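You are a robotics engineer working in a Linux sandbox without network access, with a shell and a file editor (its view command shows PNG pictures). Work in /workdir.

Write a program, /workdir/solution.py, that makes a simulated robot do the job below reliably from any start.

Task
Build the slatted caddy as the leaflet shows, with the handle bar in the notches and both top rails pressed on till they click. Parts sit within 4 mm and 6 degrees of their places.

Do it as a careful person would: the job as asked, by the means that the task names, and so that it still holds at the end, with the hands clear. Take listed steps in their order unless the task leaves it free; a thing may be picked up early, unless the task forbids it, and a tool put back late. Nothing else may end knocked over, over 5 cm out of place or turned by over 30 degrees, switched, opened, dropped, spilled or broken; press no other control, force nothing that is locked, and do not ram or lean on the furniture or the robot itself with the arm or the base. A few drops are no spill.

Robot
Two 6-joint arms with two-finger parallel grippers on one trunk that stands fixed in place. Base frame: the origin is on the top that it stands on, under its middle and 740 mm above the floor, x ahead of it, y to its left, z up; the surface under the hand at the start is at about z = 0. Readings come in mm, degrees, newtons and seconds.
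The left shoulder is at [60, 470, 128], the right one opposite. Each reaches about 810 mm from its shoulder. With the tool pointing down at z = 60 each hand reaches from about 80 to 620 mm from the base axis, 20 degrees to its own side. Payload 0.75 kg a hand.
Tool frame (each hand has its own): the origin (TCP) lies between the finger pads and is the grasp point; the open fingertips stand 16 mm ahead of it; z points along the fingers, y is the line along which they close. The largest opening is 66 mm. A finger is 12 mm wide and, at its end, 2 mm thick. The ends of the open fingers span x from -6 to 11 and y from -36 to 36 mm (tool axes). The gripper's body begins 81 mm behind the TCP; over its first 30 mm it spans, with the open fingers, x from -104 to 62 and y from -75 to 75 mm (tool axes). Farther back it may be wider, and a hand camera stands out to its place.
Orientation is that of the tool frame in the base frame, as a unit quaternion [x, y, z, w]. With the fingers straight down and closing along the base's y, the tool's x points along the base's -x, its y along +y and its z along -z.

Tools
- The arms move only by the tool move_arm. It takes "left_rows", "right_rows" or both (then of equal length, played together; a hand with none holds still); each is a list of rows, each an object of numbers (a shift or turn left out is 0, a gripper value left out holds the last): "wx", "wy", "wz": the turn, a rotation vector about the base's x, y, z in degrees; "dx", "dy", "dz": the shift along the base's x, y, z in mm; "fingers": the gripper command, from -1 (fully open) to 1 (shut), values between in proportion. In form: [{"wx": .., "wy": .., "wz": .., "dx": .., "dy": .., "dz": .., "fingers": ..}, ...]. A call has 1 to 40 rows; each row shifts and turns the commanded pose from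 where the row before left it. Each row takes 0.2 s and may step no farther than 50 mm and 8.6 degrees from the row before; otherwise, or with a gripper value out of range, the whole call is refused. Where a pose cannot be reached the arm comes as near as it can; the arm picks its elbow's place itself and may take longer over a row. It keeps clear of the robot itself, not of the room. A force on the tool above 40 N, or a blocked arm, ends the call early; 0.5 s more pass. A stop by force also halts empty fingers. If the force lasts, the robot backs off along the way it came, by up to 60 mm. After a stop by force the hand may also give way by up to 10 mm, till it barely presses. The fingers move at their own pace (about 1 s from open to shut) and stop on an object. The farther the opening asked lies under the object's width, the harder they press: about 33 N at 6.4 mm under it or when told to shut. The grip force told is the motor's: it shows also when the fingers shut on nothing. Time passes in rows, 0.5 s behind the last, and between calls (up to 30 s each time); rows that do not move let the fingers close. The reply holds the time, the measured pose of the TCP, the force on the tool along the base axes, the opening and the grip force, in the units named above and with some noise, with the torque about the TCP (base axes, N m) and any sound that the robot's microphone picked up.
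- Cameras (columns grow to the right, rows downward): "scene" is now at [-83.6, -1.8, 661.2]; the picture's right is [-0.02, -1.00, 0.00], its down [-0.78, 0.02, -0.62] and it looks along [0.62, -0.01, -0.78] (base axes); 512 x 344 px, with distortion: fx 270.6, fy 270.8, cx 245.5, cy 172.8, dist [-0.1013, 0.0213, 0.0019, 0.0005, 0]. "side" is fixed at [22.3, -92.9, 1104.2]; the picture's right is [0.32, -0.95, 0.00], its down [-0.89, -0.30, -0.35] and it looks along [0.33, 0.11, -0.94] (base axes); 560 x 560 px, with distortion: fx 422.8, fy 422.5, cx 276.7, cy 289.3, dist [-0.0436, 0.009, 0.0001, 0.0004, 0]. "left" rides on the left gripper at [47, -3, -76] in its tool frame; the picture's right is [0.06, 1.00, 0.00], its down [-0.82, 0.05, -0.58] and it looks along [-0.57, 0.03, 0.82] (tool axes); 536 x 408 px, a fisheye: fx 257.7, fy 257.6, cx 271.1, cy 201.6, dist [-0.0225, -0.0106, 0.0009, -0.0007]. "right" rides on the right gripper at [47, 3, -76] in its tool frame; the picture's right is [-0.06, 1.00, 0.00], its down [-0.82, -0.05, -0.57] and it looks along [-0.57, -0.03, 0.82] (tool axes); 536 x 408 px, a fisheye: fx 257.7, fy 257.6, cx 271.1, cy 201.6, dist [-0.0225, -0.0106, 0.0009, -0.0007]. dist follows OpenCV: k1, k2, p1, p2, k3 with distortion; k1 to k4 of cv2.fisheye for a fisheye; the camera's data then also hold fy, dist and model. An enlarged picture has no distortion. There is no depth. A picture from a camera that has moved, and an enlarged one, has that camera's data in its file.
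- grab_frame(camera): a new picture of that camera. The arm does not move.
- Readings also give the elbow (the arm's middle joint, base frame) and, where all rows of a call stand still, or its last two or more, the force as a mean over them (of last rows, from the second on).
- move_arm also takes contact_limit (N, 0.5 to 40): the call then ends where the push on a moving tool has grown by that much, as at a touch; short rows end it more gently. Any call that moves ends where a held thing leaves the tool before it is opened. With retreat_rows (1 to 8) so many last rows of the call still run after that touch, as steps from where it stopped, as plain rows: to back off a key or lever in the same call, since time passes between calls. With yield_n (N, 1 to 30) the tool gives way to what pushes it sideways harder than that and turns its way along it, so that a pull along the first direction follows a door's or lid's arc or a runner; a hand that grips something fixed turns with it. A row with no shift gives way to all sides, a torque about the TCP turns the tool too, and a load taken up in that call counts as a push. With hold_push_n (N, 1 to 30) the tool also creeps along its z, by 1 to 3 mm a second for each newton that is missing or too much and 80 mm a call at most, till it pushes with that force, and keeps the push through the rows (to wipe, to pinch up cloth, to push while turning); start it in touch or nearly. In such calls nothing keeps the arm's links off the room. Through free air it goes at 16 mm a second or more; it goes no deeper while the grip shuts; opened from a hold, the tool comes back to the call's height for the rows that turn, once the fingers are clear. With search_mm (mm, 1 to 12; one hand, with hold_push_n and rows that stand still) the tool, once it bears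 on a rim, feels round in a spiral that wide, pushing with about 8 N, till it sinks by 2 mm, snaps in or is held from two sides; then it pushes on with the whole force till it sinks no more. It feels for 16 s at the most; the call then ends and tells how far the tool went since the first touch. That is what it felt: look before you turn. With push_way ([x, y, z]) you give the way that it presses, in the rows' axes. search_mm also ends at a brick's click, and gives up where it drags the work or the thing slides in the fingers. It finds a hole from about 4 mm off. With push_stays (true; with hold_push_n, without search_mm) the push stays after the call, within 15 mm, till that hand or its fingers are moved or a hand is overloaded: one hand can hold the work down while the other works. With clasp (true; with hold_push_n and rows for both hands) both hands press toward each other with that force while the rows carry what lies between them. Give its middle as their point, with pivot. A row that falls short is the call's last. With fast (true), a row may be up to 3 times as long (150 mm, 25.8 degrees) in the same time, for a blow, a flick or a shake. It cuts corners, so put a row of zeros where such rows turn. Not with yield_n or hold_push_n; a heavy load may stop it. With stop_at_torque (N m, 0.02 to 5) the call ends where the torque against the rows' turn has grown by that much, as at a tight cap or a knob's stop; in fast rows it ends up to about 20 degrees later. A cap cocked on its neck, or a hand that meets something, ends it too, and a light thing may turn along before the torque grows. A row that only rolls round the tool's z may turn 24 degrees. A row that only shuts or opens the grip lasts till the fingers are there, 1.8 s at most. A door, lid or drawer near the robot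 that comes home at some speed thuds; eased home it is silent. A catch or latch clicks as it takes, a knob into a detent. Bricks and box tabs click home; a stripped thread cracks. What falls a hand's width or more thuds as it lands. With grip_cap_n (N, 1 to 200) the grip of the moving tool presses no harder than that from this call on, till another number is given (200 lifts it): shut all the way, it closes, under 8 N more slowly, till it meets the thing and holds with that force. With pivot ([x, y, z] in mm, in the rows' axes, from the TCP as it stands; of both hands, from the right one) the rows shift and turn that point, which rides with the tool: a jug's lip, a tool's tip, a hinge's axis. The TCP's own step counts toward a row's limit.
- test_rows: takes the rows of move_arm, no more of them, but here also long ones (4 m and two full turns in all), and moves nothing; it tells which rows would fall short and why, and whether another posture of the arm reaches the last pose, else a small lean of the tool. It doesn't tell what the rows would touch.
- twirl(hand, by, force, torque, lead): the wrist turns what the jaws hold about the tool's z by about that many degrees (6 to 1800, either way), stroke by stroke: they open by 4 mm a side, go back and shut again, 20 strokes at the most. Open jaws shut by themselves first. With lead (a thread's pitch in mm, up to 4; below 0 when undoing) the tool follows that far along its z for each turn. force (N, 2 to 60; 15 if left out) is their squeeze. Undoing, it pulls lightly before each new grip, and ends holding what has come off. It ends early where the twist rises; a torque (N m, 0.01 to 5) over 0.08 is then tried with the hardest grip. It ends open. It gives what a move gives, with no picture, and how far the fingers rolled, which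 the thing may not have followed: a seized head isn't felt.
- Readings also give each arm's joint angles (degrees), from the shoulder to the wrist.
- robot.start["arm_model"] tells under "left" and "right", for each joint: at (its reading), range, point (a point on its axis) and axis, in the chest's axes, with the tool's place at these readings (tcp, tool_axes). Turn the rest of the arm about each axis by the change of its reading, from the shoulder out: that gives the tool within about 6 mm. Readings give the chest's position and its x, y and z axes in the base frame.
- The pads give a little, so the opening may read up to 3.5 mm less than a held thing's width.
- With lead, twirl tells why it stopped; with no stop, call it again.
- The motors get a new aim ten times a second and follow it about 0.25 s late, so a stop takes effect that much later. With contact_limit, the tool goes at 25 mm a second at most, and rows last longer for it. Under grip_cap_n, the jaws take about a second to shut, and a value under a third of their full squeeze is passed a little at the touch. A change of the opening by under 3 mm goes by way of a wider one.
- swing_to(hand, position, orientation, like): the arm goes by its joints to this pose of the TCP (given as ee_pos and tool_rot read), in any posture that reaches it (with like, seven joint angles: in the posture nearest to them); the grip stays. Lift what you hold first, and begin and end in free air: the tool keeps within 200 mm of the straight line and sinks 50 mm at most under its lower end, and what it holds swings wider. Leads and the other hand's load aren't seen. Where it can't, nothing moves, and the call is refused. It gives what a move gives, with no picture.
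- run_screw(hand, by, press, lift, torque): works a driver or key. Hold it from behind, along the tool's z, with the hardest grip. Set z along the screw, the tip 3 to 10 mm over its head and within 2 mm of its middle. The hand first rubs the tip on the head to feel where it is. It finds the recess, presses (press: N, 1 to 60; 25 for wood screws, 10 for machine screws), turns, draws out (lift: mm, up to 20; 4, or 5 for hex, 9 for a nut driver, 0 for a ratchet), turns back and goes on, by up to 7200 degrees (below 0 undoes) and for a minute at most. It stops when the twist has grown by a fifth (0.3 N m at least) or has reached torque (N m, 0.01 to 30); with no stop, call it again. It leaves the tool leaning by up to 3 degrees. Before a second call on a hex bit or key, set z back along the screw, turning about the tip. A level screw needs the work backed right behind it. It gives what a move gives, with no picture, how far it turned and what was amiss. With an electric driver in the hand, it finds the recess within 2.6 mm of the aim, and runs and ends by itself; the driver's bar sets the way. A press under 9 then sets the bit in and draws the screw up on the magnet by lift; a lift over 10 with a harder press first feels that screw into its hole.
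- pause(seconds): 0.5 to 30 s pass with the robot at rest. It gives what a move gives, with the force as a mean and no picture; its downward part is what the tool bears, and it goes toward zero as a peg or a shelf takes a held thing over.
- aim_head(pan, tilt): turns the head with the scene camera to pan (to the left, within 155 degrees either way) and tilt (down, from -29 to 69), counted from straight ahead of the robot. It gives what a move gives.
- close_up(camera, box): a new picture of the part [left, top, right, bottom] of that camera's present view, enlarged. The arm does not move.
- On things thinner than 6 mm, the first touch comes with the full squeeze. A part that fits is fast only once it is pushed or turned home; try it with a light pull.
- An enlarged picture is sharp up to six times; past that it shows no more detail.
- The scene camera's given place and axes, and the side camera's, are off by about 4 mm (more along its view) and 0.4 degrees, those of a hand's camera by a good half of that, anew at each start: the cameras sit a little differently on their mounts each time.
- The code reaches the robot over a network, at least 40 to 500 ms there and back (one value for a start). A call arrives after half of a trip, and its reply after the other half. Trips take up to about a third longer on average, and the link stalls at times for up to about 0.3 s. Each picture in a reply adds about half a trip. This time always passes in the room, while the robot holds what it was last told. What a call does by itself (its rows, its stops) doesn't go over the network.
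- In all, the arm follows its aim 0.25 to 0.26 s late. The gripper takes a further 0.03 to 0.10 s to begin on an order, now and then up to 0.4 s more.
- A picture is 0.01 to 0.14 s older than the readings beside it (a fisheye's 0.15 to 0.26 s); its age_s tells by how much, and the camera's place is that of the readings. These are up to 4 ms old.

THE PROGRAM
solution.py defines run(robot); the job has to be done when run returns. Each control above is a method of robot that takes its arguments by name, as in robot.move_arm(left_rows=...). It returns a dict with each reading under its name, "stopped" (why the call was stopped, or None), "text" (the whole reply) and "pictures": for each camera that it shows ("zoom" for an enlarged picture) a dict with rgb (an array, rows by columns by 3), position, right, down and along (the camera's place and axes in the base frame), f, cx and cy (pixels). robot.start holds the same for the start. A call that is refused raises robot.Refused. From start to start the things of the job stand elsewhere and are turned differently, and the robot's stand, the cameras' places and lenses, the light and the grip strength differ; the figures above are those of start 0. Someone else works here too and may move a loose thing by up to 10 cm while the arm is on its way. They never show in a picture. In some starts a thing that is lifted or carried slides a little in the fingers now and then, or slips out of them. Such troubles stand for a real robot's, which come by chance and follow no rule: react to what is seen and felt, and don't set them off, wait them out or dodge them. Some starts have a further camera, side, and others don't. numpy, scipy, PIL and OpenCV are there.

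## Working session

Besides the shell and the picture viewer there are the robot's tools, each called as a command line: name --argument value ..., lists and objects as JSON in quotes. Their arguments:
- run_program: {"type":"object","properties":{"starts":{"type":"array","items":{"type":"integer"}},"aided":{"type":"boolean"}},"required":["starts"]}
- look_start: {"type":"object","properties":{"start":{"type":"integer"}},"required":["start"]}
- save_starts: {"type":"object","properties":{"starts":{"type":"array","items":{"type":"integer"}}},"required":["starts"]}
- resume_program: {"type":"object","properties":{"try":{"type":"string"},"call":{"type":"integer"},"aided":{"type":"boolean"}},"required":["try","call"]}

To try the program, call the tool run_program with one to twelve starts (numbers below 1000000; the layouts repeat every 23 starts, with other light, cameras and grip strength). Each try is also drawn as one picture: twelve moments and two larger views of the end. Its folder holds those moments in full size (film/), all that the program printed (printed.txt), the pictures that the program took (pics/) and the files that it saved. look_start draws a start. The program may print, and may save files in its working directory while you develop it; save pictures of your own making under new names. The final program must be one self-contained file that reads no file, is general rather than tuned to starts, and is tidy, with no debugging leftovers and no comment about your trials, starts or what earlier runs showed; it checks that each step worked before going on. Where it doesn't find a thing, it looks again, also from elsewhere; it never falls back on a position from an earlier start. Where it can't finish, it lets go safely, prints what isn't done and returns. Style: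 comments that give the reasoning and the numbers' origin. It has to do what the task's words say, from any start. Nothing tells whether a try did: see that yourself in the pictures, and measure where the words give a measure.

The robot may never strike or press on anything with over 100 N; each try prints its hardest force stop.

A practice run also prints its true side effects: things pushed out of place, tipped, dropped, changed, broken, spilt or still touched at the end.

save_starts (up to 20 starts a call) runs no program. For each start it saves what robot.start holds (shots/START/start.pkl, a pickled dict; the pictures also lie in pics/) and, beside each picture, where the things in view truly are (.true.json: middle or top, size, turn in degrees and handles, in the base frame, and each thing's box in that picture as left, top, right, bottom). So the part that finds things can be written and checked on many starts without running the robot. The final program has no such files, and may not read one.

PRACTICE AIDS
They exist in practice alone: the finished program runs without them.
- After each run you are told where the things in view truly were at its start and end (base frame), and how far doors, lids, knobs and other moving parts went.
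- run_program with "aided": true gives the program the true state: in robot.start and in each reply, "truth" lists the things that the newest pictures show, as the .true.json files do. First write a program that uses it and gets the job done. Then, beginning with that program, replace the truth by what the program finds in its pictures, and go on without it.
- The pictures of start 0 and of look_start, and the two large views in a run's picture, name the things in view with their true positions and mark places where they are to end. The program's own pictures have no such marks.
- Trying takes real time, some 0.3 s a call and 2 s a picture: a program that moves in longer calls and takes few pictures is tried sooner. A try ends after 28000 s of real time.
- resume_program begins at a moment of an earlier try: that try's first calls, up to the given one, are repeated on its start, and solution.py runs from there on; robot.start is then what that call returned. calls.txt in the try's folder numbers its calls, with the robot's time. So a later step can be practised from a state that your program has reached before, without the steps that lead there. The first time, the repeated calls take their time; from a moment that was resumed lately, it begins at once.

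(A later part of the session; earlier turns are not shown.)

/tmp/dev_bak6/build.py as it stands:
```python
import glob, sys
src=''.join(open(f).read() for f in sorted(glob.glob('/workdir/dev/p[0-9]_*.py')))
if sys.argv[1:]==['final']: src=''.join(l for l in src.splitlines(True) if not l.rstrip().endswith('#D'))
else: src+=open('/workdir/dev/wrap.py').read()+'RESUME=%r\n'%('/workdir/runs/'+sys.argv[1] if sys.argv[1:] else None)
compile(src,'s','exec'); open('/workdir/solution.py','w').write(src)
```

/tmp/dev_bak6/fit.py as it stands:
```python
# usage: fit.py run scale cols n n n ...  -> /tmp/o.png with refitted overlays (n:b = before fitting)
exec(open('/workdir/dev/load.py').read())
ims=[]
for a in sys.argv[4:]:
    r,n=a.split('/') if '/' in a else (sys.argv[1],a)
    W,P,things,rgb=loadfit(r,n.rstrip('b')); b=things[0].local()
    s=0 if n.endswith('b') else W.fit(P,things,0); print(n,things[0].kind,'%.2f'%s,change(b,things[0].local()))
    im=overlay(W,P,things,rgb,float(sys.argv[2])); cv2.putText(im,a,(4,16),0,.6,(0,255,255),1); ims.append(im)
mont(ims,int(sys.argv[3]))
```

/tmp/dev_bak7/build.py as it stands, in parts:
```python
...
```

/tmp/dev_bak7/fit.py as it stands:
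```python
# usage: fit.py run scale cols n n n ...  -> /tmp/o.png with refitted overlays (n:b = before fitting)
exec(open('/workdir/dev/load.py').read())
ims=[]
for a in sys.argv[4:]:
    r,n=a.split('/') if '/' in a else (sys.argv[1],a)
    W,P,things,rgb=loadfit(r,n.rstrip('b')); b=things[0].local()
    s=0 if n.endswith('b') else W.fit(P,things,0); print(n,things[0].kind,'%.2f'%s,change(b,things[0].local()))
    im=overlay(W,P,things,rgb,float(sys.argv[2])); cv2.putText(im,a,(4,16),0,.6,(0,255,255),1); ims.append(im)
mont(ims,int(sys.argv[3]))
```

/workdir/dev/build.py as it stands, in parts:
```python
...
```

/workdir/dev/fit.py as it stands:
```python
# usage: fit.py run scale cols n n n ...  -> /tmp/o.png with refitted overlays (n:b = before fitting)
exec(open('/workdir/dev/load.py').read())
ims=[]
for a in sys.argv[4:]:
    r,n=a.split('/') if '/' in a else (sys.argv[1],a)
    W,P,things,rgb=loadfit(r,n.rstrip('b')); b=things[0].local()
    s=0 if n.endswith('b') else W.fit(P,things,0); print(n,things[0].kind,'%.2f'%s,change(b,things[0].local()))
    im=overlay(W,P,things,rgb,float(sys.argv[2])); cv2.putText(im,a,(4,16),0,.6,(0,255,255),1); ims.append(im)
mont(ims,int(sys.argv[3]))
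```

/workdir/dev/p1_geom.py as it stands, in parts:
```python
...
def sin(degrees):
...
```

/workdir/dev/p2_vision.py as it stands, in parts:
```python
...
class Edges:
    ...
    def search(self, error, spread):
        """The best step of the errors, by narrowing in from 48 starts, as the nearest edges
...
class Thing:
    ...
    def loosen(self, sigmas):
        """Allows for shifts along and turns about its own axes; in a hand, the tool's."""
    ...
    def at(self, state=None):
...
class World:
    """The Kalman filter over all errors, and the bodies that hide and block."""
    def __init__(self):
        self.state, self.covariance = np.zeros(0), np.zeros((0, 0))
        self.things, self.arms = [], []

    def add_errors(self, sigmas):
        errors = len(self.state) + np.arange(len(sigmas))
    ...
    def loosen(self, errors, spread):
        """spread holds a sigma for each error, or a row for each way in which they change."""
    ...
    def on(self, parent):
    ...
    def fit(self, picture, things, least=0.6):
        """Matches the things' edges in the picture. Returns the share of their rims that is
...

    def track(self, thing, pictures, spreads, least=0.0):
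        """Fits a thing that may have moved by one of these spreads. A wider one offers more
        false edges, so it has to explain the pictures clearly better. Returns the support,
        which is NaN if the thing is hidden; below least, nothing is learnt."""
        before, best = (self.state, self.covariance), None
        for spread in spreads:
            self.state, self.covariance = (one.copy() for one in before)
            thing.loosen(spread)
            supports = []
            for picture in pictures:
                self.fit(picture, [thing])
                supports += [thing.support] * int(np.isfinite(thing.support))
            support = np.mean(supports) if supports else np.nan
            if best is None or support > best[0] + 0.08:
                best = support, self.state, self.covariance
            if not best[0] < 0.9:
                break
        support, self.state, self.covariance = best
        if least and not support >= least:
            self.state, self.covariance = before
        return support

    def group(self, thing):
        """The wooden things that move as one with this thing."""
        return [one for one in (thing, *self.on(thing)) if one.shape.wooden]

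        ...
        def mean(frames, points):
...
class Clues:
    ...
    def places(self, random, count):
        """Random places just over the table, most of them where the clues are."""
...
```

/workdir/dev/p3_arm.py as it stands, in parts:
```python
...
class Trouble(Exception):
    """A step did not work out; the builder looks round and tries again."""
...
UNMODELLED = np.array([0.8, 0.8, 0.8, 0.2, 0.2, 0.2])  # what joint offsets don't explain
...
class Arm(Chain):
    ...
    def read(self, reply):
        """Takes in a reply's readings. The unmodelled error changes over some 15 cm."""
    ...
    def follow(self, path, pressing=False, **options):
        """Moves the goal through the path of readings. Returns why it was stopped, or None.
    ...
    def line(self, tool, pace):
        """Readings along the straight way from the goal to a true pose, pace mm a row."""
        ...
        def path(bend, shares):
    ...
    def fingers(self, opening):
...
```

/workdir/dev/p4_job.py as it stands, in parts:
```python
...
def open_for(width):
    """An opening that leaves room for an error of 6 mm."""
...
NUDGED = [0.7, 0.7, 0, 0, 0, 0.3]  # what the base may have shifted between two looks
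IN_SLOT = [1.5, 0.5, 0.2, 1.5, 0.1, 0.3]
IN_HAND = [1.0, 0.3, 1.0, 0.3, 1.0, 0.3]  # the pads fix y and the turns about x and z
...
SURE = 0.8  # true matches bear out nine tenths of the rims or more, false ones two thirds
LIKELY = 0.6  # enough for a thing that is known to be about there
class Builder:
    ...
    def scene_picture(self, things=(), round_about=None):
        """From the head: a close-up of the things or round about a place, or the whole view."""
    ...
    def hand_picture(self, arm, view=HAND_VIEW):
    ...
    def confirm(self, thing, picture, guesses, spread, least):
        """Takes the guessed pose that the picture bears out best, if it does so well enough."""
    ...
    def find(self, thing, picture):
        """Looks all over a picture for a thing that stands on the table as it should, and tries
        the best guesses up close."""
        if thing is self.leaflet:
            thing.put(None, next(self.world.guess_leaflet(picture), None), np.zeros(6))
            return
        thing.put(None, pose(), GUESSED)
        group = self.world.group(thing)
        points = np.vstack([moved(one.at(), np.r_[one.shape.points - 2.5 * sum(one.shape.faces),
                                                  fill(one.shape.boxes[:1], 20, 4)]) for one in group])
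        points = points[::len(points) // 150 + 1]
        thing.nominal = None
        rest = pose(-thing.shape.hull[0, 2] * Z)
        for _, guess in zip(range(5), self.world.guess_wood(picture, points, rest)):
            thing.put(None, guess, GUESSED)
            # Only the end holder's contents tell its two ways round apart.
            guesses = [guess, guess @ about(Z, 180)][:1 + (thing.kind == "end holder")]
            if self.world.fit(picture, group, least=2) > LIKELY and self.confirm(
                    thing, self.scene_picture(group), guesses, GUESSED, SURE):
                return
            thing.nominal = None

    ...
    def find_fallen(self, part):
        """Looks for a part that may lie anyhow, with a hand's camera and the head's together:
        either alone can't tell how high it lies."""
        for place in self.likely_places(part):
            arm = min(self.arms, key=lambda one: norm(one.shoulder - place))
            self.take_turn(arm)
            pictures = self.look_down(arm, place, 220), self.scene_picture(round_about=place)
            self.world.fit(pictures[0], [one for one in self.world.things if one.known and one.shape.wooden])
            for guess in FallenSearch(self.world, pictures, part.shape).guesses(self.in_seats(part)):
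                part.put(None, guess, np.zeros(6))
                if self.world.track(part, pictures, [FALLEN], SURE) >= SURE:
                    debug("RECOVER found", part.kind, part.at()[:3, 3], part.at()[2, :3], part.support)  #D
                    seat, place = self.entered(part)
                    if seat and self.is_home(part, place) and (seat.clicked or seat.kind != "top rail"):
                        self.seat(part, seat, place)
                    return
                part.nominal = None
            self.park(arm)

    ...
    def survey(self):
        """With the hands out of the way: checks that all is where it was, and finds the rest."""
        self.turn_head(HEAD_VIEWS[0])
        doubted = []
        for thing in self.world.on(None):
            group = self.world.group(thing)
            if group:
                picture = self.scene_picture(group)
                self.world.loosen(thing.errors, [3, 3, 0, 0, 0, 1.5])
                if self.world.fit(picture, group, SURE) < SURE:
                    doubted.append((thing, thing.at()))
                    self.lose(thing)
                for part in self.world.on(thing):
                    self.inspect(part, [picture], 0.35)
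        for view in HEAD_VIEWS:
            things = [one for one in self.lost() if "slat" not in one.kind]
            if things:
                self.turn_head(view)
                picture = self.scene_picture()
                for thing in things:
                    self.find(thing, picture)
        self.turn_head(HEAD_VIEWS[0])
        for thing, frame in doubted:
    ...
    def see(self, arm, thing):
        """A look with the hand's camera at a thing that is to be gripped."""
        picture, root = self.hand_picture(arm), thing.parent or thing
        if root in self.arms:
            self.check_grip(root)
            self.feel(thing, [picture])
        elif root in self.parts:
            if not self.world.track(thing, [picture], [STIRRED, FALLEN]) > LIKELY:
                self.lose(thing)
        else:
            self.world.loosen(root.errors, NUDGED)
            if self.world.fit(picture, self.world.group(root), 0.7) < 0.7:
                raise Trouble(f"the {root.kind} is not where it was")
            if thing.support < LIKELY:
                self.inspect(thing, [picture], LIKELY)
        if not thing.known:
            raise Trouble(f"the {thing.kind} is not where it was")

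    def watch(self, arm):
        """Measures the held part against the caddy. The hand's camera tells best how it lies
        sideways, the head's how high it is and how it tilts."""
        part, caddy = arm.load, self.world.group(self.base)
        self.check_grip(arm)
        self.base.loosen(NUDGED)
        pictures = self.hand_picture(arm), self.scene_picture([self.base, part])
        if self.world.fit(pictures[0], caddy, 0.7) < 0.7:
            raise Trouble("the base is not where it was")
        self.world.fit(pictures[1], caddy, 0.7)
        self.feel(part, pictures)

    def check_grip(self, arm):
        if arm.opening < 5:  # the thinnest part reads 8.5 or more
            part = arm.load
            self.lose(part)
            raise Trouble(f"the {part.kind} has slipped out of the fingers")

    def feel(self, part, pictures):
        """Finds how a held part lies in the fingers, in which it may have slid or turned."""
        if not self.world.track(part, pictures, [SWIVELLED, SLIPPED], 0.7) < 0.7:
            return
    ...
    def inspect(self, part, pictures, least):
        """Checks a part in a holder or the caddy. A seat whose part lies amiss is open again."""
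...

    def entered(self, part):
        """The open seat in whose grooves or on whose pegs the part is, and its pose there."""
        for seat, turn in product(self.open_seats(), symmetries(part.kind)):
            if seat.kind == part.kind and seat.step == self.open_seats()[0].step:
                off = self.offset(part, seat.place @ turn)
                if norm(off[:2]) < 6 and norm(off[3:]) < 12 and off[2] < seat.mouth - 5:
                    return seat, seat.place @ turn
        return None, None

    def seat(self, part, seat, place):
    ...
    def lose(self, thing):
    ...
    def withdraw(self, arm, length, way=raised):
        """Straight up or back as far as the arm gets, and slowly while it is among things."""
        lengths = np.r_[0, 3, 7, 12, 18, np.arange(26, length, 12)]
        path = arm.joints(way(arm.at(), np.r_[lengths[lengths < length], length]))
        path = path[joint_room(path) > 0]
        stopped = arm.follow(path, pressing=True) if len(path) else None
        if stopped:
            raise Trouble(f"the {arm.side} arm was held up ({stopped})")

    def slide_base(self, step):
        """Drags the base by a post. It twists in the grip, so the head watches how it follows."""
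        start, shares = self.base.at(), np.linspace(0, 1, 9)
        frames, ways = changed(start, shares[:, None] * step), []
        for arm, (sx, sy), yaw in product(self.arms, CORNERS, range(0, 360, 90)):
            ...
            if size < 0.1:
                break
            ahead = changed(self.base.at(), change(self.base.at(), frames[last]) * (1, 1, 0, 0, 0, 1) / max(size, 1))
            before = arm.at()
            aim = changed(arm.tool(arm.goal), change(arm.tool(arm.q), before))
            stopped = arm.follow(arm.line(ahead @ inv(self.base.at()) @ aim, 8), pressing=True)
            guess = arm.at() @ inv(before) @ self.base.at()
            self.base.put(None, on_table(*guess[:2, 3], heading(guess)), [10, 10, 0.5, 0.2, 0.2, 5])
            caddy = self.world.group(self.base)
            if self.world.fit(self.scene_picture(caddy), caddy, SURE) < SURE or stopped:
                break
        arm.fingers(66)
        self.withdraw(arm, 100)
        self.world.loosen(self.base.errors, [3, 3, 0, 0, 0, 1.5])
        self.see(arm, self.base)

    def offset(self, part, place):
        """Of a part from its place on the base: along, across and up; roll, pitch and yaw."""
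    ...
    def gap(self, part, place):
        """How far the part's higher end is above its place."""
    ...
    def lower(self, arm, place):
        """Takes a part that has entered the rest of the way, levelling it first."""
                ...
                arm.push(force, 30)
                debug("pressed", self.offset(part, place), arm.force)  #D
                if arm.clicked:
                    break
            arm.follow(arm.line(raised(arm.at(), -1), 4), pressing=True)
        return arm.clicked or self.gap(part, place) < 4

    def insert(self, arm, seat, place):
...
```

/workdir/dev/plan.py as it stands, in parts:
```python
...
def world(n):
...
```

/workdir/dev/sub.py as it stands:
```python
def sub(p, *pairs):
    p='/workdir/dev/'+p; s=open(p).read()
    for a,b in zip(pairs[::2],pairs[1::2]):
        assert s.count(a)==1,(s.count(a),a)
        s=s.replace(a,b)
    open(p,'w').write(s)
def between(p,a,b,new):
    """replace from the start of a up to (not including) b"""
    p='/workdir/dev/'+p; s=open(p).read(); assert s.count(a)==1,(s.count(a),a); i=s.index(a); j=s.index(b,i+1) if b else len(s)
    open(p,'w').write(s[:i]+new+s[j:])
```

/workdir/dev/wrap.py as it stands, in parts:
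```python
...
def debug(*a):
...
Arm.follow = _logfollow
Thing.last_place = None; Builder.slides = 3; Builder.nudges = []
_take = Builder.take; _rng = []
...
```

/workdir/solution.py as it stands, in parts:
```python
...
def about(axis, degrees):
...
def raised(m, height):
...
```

View /tmp/o.png

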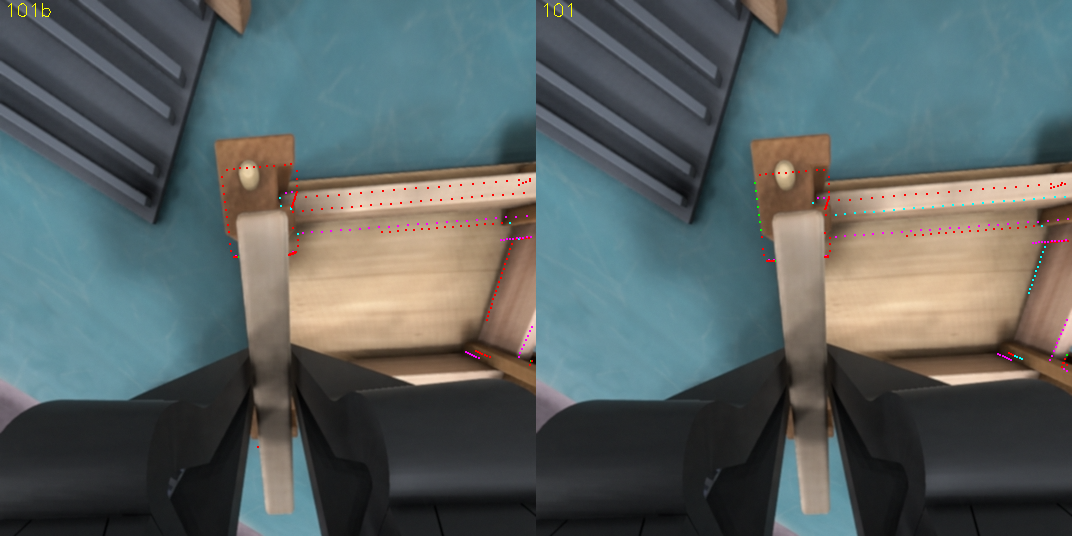

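```bash
cd /workdir && awk -F'[][ ]' '$2>=445 && $2<=505' runs/029_start242/dbg.txt | cut -c1-150 | grep -v -E "checkpoint|SEATED .* (slat|bar)|scene .* (slat|bar)x1" | head -60; python dev/fit.py 029_start238 0.9 3 260b 260 029_start242/21b
```

```text
[445 834s] hover [-0.2 -0.8 20.4 -0.5  0.3 -0.2] [-1.  -1.  16.6  0.3  0.   0.1] [-0.2 -0.1 -0.2 -0.2  0.   0.4]
[446 841s] TEXT move_arm ['heard: snap']
[446 841s] pushed [-0.2  0.2  0.5  0.5 -0.1  0.1] [0.7 0.8 2.3]
[449 842s]    fit289 right basex11 0.99 d=0.1/0.0
[449 842s]    fit290 scene basex11 0.98 d=0.1/0.0
[449 842s]    fit291 right top railx1 1.00 d=0.0/0.1
[449 842s]    fit292 scene top railx1 1.00 d=0.1/0.0
[449 842s] entered? [-0.3  0.4  0.6  0.4 -0.1  0.1] [-0.2 -0.1 -0.2 -0.2  0.   0.4]
[450 845s] down [-0.1  0.4  0.4 -0.4  0.5  0.3] [0.9 8.1 1.4] None
[454 851s] pressed [-0.2  0.3  0.1 -1.   1.3  0.2] [-1.  -4.2 17. ]
[458 857s] pressed [-0.9 -0.  -0.5 -1.5  1.9  0.4] [-2.1 -8.4 24.3]
[463 864s] pressed [-3.1 -0.7 -5.9 -2.1  2.7  0.2] [ -2.9 -11.4  32.9]
[464 867s] TEXT move_arm ['heard: pop']
[468 871s]    fit293 right basex11 0.95 d=0.7/0.1
[468 871s]    fit294 scene basex11 0.99 d=0.9/0.0
[468 871s]    fit295 right top railx1 1.00 d=1.7/0.2
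[468 871s]    fit296 scene top railx1 0.97 d=0.2/0.1
[468 871s] SEATED top rail [-0.1  0.3  1.5  0.1 -0.2  0.2] 0.9831774968098743
[468 871s] TROUBLE the top rail is not in its place
[476 892s]    fit297 scene basex12 0.97 d=0.1/0.0
[476 892s]    fit306 scene top railx1 0.99 d=0.0/0.0
[476 892s]    fit307 scene top railx1 0.98 d=0.1/0.1
[476 892s] SEATED top rail [ 0.2 -0.1  0.6 -0.4  0.1  0.1] 0.975551302718323
[476 892s] survey [('leaflet', [480.0, -36.0, 0.0], 3), ('base', [208.0, -31.0, 1.0], 122), ('long holder', [294.0, 235.0, -1.0], 97), ('end holder', 
[478 892s] PLAN pick top rail left [ 0.   0.  11.5] [ 0. -0. -1.] [ 0. -0. -1.]
[481 902s]    fit309 left basex12 0.98 d=0.9/0.2
[483 905s]    fit310 left basex12 0.88 d=1.2/0.1
[488 913s] grip miss [-0.1  0.2 -1.7 -0.1 -0.2 -0.2] [-0.5  0.1  0.4]
[489 915s] opening 39.1 [-0.5  0.6  0.8]
[490 917s] TEXT move_arm ['heard: snap']
[490 917s] down [-0.1  0.2  0.8 -0.  -0.1  0.1] [-1.1  0.5  5.8] None
[493 921s] pressed [-0.2  0.4  0.5  0.6 -0.3 -0. ] [-1.5  6.1 17.2]
[498 927s]    fit311 left basex11 0.94 d=0.3/0.1
[498 927s]    fit312 scene basex11 0.97 d=0.9/0.0
[498 927s]    fit313 left top railx1 1.00 d=0.6/0.3
[498 927s]    fit314 scene top railx1 0.96 d=0.1/0.0
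[498 927s] SEATED top rail [-0.   0.1  0.5  0.  -0.2 -0.2] 0.9793161620206635
[505 942s]    fit315 scene basex12 0.97 d=0.1/0.0
[505 942s]    fit324 scene top railx1 0.99 d=0.0/0.1
[505 942s] SEATED top rail [-0.   0.2  0.5  0.1 -0.1 -0.2] 0.9914191429689833
[505 942s]    fit325 scene top railx1 0.98 d=0.1/0.1
[505 942s] SEATED top rail [ 0.3 -0.2  0.4 -0.6  0.1  0.1] 0.977283699150543
[505 942s] survey [('leaflet', [480.0, -36.0, 0.0], 3), ('base', [208.0, -31.0, 1.0], 122), ('long holder', [295.0, 235.0, -1.0], 97), ('end holder', 
260b base 0.00 [0. 0. 0. 0. 0. 0.]
260 base 0.69 [ 0.05 -0.02  0.   -0.    0.    0.05]
21b base 0.00 [0. 0. 0. 0. 0. 0.]
```

View /tmp/o.png

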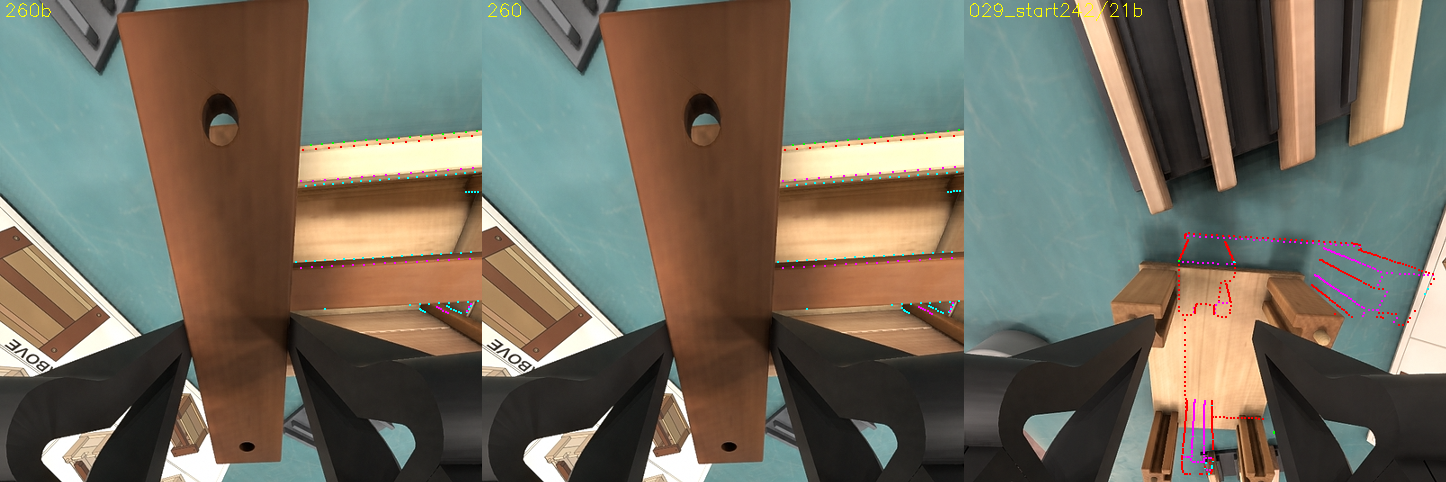

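```bash
cd /workdir && awk -F'[][ ]' '$2>=438 && $2<=445' runs/029_start239/dbg.txt | cut -c1-100 | head -24; python dev/fit.py 029_start239 1.0 2 273 274 | tail -2; grep -h "SEATED top rail" runs/029*/dbg.txt | python -c "
import sys,re,numpy as np
G=[]
for l in sys.stdin:
    o=[float(x) for x in re.search(r'rail \[(.*?)\]',l).group(1).split()]; G.append(o[2]+abs(82*np.sin(np.radians(o[4]))))
print(np.sort(G).round(1))"
```

```text
[438 769s]    fit273 scene basex10 0.40 d=0.0/0.0
[438 769s]    fit274 scene basex10 0.31 d=0.0/0.0
[438 769s]    fit275 scene basex10 0.33 d=0.0/0.0
[438 769s]    fit276 scene basex10 0.30 d=0.0/0.0
[438 769s]    fit277 scene basex10 0.27 d=0.0/0.0
[440 776s]    fit278 scene basex10 0.44 d=0.0/0.0
[440 776s]    fit279 scene basex10 0.38 d=0.0/0.0
[440 776s]    fit280 scene basex10 0.45 d=0.0/0.0
[440 776s]    fit281 scene basex10 0.40 d=0.0/0.0
[440 776s]    fit282 scene basex10 0.40 d=0.0/0.0
[442 782s]    fit283 scene basex10 0.61 d=0.0/0.0
[443 782s]    fit284 scene basex10 0.37 d=0.0/0.0
[443 782s]    fit285 scene basex10 0.37 d=0.0/0.0
[443 782s]    fit286 scene basex10 0.44 d=0.0/0.0
[443 782s]    fit287 scene basex10 0.28 d=0.0/0.0
[443 782s]    fit288 scene basex10 0.50 d=0.0/0.0
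[443 782s]    fit289 scene basex10 0.21 d=0.0/0.0
[445 785s]    fit290 scene basex10 0.01 d=0.0/0.0
[445 785s]    fit291 scene basex10 0.01 d=0.0/0.0
[445 785s] survey [('leaflet', [450.0, -72.0, -0.0], 3), ('long holder', [215.0, 207.0, -0.0], 127),
[445 785s] checkpoint
[445 785s] TROUBLE can't see the base
[445 785s] checkpoint
273 base 0.40 [-5.42  0.68 -0.06 -0.01  0.01  3.83]
274 base 0.31 [ 9.25 -9.64  0.03  0.01 -0.01 -1.94]
[0.2 0.3 0.3 0.3 0.3 0.4 0.4 0.4 0.4 0.4 0.4 0.4 0.4 0.5 0.5 0.5 0.5 0.5
 0.5 0.5 0.5 0.6 0.6 0.6 0.6 0.7 0.7 0.7 0.7 0.7 0.8 0.8 0.8 0.8 0.8 0.8
 0.8 0.9 1.  1.  1.  1.  1.  1.1 1.8]
```

View /tmp/o.png

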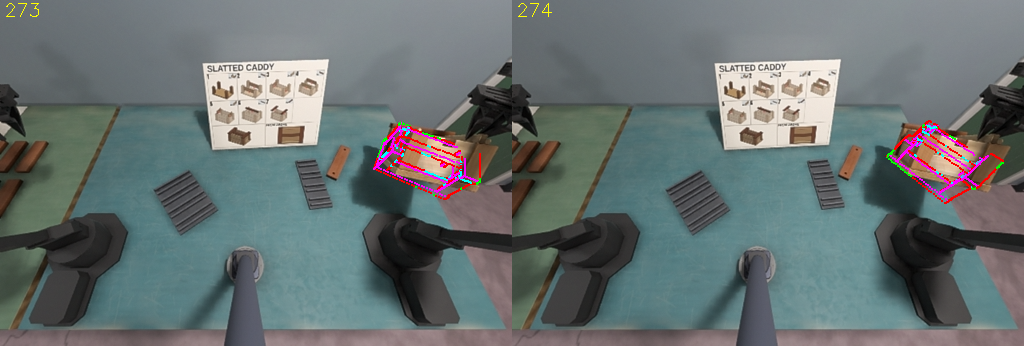

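```bash
cd /workdir && python - <<'EOF'
import json,glob,numpy as np,collections
np.set_printoptions(precision=1,suppress=True,linewidth=200)
for l in open('runs/029_start239/mv.txt'):
    m=json.loads(l)
    if 425<=m['call']<=434: print(m['call'],m['fn'],np.array(m['f']),m['stop'] and m['stop'][:40], np.array(m['q'])-m['want'])
F=collections.defaultdict(list)
for f in glob.glob('runs/029*/mv.txt'):
    if '239' in f: continue
    for l in open(f):
        m=json.loads(l); F[m['fn']].append(m['f'][2])
for k,v in F.items(): print(k,len(v),np.percentile(v,[0,1,10,50,90,99,100]))
EOF
```

```text
426 lower [-0.4 -0.8 -1.1] stopped in row 4 (right hand): the force [-0.  -1.  -0.4  0.   1.3 -0.5]
427 withdraw [  0.5   1.1 -11.3] None [ 0.  -0.3  3.  -0.1 -3.4  0.2]
431 travel [-1.7 -0.5 -4.5] None [ 0.9 -1.5  2.8 -1.3 -3.4  0.7]
432 withdraw [  0.3   1.2 -11.3] None [ 0.1 -0.   2.7 -0.8 -2.8  0.1]
434 travel [ 2.  -0.6 -9.2] None [-0.   0.7  0.4 -0.5 -0.   0.1]
travel 368 [-2.7 -2.3 -1.7 -0.1  1.2  1.6  1.8]
go 266 [-2.1 -1.7 -0.3  0.7  1.2  1.4  1.6]
close_on 130 [-0.5 -0.3  0.5  0.9  1.2  1.4  1.5]
settle 545 [-2.  -1.7 -1.  -0.   0.7  1.1  2.7]
slide_base 16 [-2.2 -2.1 -1.3 -0.6  2.2  2.7  2.7]
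withdraw 308 [-5.1 -2.7 -2.3 -1.7 -1.2  1.4  1.8]
wriggle 135 [-1.1 -1.  -0.4  0.4  1.4  3.1  5.9]
shift 224 [-0.2  0.2  0.5  1.9 17.4 29.1 32.9]
lower 139 [-7.5 -6.4 -2.3  1.3  5.   8.7  9.5]
set_down 3 [1.2 1.2 1.2 1.4 1.9 2.  2. ]
```

```bash
cd /workdir && python - <<'EOF'
import glob,re,numpy as np,collections
np.set_printoptions(precision=2,suppress=True,linewidth=200)
S=collections.defaultdict(list); D=collections.defaultdict(list)
for f in glob.glob('runs/029*/dbg.txt'):
    if '239' in f or '247' in f: continue
    for m in re.finditer(r'^\[(\d+) .*fit(\d+) (\w+) ([a-z ]+)x(\d+) ([\d.]+) d=([\d.]+)',open(f).read(),re.M):
        if int(m[1])>12:
            k=('hand' if m[3]!='scene' else 'head', m[4] if m[4]=='base' else 'part'); S[k].append(float(m[6])); D[k].append((float(m[7]),f[-11:-8],m[2]))
for k,v in S.items(): print(k,len(v),np.sort(v)[:14],np.percentile(v,[5,10,25]))
print(sorted(D['hand','base'])[-40:])
EOF
```

```text
('hand', 'base') 532 [0.14 0.69 0.82 0.85 0.88 0.88 0.9  0.9  0.9  0.9  0.91 0.92 0.92 0.93] [0.95 0.97 0.98]
('head', 'base') 519 [0.09 0.85 0.87 0.89 0.91 0.92 0.92 0.92 0.94 0.94 0.94 0.94 0.95 0.95] [0.96 0.97 0.98]
('hand', 'part') 886 [0.   0.06 0.1  0.12 0.25 0.28 0.29 0.36 0.38 0.39 0.43 0.44 0.46 0.54] [0.85 0.93 0.99]
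('head', 'part') 709 [0. 0. 0. 0. 0. 0. 0. 0. 0. 0. 0. 0. 0. 0.] [0.   0.   0.94]
[(1.6, '252', '225'), (1.7, '238', '120'), (1.7, '250', '86'), (1.9, '243', '231'), (1.9, '245', '87'), (1.9, '246', '228'), (2.1, '240', '180'), (2.4, '240', '111'), (2.4, '246', '21'), (2.4, '252', '21'), (2.7, '252', '239'), (3.1, '242', '43'), (3.2, '237', '83'), (3.3, '250', '21'), (3.3, '252', '20'), (3.6, '245', '21'), (3.8, '240', '20'), (3.9, '249', '107'), (4.3, '238', '21'), (4.7, '246', '73'), (4.8, '249', '21'), (5.1, '242', '94'), (5.4, '242', '119'), (5.5, '237', '21'), (6.0, '238', '98'), (6.7, '249', '84'), (7.4, '246', '20'), (10.5, '250', '63'), (10.7, '237', '20'), (13.7, '237', '79'), (15.5, '238', '71'), (16.4, '238', '20'), (17.7, '246', '69'), (18.1, '252', '26'), (18.4, '243', '59'), (19.2, '242', '20'), (21.0, '245', '20'), (21.3, '243', '20'), (29.3, '245', '64'), (31.0, '240', '88')]
```

```bash
cd /workdir && grep -ho "heard: [^']*" runs/0*/dbg.txt | sort | uniq -c; for f in runs/029*/dbg.txt; do echo -n "$(grep -c 'snap' $f) "; done; echo; grep -n "clicked" dev/p*.py
```

```text
      1 heard: pop
     47 heard: snap
      1 heard: thud
2 2 1 2 3 2 2 2 0 2 2 2 
dev/p3_arm.py:51:        self.q, self.clicked = None, False
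dev/p3_arm.py:65:        self.clicked |= bool(re.search("heard:.*(snap|click)", reply["text"]))
dev/p4_job.py:11:        self.part, self.turned, self.clicked = None, None, False
dev/p4_job.py:267:                    if seat and self.is_home(part, place) and (seat.clicked or seat.kind != "top rail"):
dev/p4_job.py:394:                # A rail that has not clicked rests 2 mm high.
dev/p4_job.py:395:                loose = seat.kind == "top rail" and not seat.clicked and self.gap(part, seat.turned) > 1.3
dev/p4_job.py:833:        arm.clicked = False
dev/p4_job.py:840:                if arm.clicked:
dev/p4_job.py:843:        return arm.clicked or self.gap(part, place) < 4
dev/p4_job.py:862:        seat.clicked |= arm.clicked
```

```bash
cd /workdir && python - <<'EOF'
exec(open('/workdir/dev/sub.py').read())
between('p2_vision.py', '    def track(self', '    def group(self', '''    def track(self, thing, pictures, spreads, least=0.0, arm=None):
        """Fits a thing that may have moved by one of these spreads. A wider one offers more
        false edges, so it has to explain the pictures clearly better. Returns the support,
        which is NaN if the thing is hidden; below least, nothing is learnt.

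        With the wider spreads the arm is doubted too: in a new posture it can be a centimetre
        from where the filter has it."""
        before, best, things = (self.state, self.covariance), None, self.group(thing)
        for spread in spreads:
            self.state, self.covariance = (one.copy() for one in before)
            thing.loosen(spread)
            if arm and best:
                self.loosen(arm.rest, 7 * UNMODELLED)
            supports = []
            for picture in pictures:
                support = self.fit(picture, things)
                supports += [support] * any(np.isfinite(one.support) for one in things)
            support = np.mean(supports) if supports else np.nan
            if best is None or support > best[0] + 0.08:
                best = support, self.state, self.covariance
            if not best[0] < 0.9:
                break
        support, self.state, self.covariance = best
        if least and not support >= least:
            self.state, self.covariance = before
        return support

''')
sub('p2_vision.py', "        self.things, self.arms = [], []\n", "        self.things, self.arms = [], []\n        self.clicks = 0  # rails heard to snap on, less those heard to pop off\n")
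sub('p3_arm.py', "self.q, self.clicked = None, False", "self.q = None",
'''        self.clicked |= bool(re.search("heard:.*(snap|click)", reply["text"]))
''', '''        heard = " ".join(re.findall("heard:.*", reply["text"]))
        self.world.clicks += heard.count("snap") - heard.count("pop")
''')
sub('p4_job.py', "self.part, self.turned, self.clicked = None, None, False", "self.part = self.turned = None  # the part that is in it, and that part's pose",
'''and (seat.clicked or seat.kind != "top rail"):''', '''and self.is_fast(part):''',
'''                # A rail that has not clicked rests 2 mm high.
                loose = seat.kind == "top rail" and not seat.clicked and self.gap(part, seat.turned) > 1.3
''', '''                # A rail that has not clicked rests 2 mm high.
                loose = not self.is_fast(part) and self.gap(part, seat.turned) > 1.3
''', '''    def entered(self, part):''', '''    def is_fast(self, part):
        """A rail must have been heard to snap on; the other parts just stand in their places."""
        rails = {part, *(seat.part for seat in self.seats if seat.kind == "top rail")} - {None}
        return part.kind != "top rail" or self.world.clicks >= len(rails)

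    def entered(self, part):''',
"        arm.clicked = False\n", "",
'''                debug("pressed", self.offset(part, place), arm.force)  #D
                if arm.clicked:
                    break
            arm.follow(arm.line(raised(arm.at(), -1), 4), pressing=True)
        return arm.clicked or self.gap(part, place) < 4
''', '''                debug("pressed", self.offset(part, place), arm.force)  #D
                arm.follow(arm.line(raised(arm.at(), -1), 4), pressing=True)  # takes the push off
                if self.is_fast(part):
                    return True
        return self.gap(part, place) < 4
''', "        seat.clicked |= arm.clicked\n", "",
# survey: verified slats stay
'''                for part in self.world.on(thing):
                    self.inspect(part, [picture], 0.35)
''', '''                # Slats and bar were checked from close by as they went in, and nothing lifts them.
                built = [seat.part for seat in self.seats if seat.kind != "top rail"]
                for part in self.world.on(thing):
                    if part not in built:
                        self.inspect(part, [picture], 0.35)
''',
'''            # Only the end holder's contents tell its two ways round apart.
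            guesses = [guess, guess @ about(Z, 180)][:1 + (thing.kind == "end holder")]
            if self.world.fit(picture, group, least=2) > LIKELY and self.confirm(
''', '''            guesses = [guess, guess @ about(Z, 180)][:len(group)]  # what is on it may tell
            if self.world.fit(picture, group, least=2) > 0.5 and self.confirm(
''',
'''        else:
            self.world.loosen(root.errors, NUDGED)
            if self.world.fit(picture, self.world.group(root), 0.7) < 0.7:
                raise Trouble(f"the {root.kind} is not where it was")
            if thing.support < LIKELY:
                self.inspect(thing, [picture], LIKELY)
''', '''        elif not self.world.track(root, [picture], [NUDGED, SHOVED], 0.7, arm) >= 0.7:
            raise Trouble(f"the {root.kind} is not where it was")
        elif thing is not root and thing.support < LIKELY:
            self.inspect(thing, [picture], LIKELY)
''',
'''        part, caddy = arm.load, self.world.group(self.base)
        self.check_grip(arm)
        self.base.loosen(NUDGED)
        pictures = self.hand_picture(arm), self.scene_picture([self.base, part])
        if self.world.fit(pictures[0], caddy, 0.7) < 0.7:
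            raise Trouble("the base is not where it was")
        self.world.fit(pictures[1], caddy, 0.7)
        self.feel(part, pictures)
''', '''        part = arm.load
        self.check_grip(arm)
        pictures = self.hand_picture(arm), self.scene_picture([self.base, part])
        if not self.world.track(self.base, pictures, [NUDGED, SHOVED], SURE, arm) >= SURE:
            raise Trouble("the base is not where it was")
        self.feel(part, pictures)
''',
'''        caddy = self.world.group(self.base)
        self.seat(part, seat, place)
''', '''        self.seat(part, seat, place)
''',
'''        self.base.loosen(NUDGED)
        pictures = self.hand_picture(arm), self.scene_picture([self.base])
        for picture in pictures:
            self.world.fit(picture, caddy)
''', '''        self.base.loosen(NUDGED)
        pictures = self.hand_picture(arm), self.scene_picture([self.base])
        for picture in pictures:
            self.world.fit(picture, [one for one in self.world.group(self.base) if one is not part])
''',
"IN_SLOT = [", "SHOVED = [3, 3, 0, 0, 0, 1.5]\nIN_SLOT = [",
"                self.world.loosen(thing.errors, [3, 3, 0, 0, 0, 1.5])\n", "                self.world.loosen(thing.errors, SHOVED)\n",
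"        self.world.loosen(self.base.errors, [3, 3, 0, 0, 0, 1.5])\n", "        self.base.loosen(SHOVED)\n",
'''        stopped = arm.follow(path, pressing=True) if len(path) else None
        if stopped:
''', '''        stopped = arm.follow(path, pressing=True) if len(path) else None
        if arm.load and arm.force[2] < -7:  # a part weighs under 1 N, the caddy some 10
            arm.follow(path[::-1], pressing=True)
            arm.fingers(open_for(arm.opening))
            self.lose(arm.load)
            raise Trouble("the caddy came up with the part")
        if stopped:
''')
sub('wrap.py', "Builder.slides = 3;", "Builder.slides = 3; World.clicks = 0;")
EOF
grep -n "UNMODELLED =" dev/p*.py; python dev/build.py 029_start247/ck140.pkl 029_start239/ck405.pkl && tail -1 solution.py; ls runs/029_start247/ck140.pkl runs/029_start239/ck405.pkl
```

```text
dev/p3_arm.py:33:UNMODELLED = np.array([0.8, 0.8, 0.8, 0.2, 0.2, 0.2])  # what joint offsets don't explain
RESUME={288: '/workdir/runs/029_start247/ck140.pkl', 711: '/workdir/runs/029_start239/ck405.pkl'}
runs/029_start239/ck405.pklls: cannot access 'runs/029_start247/ck140.pkl': No such file or directory
```

```bash
cd /workdir && LIMIT=3000 python dev/build.py && tail -3 solution.py
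```

```text
LIMIT=3000
DROPS=0
RESUME={}
```

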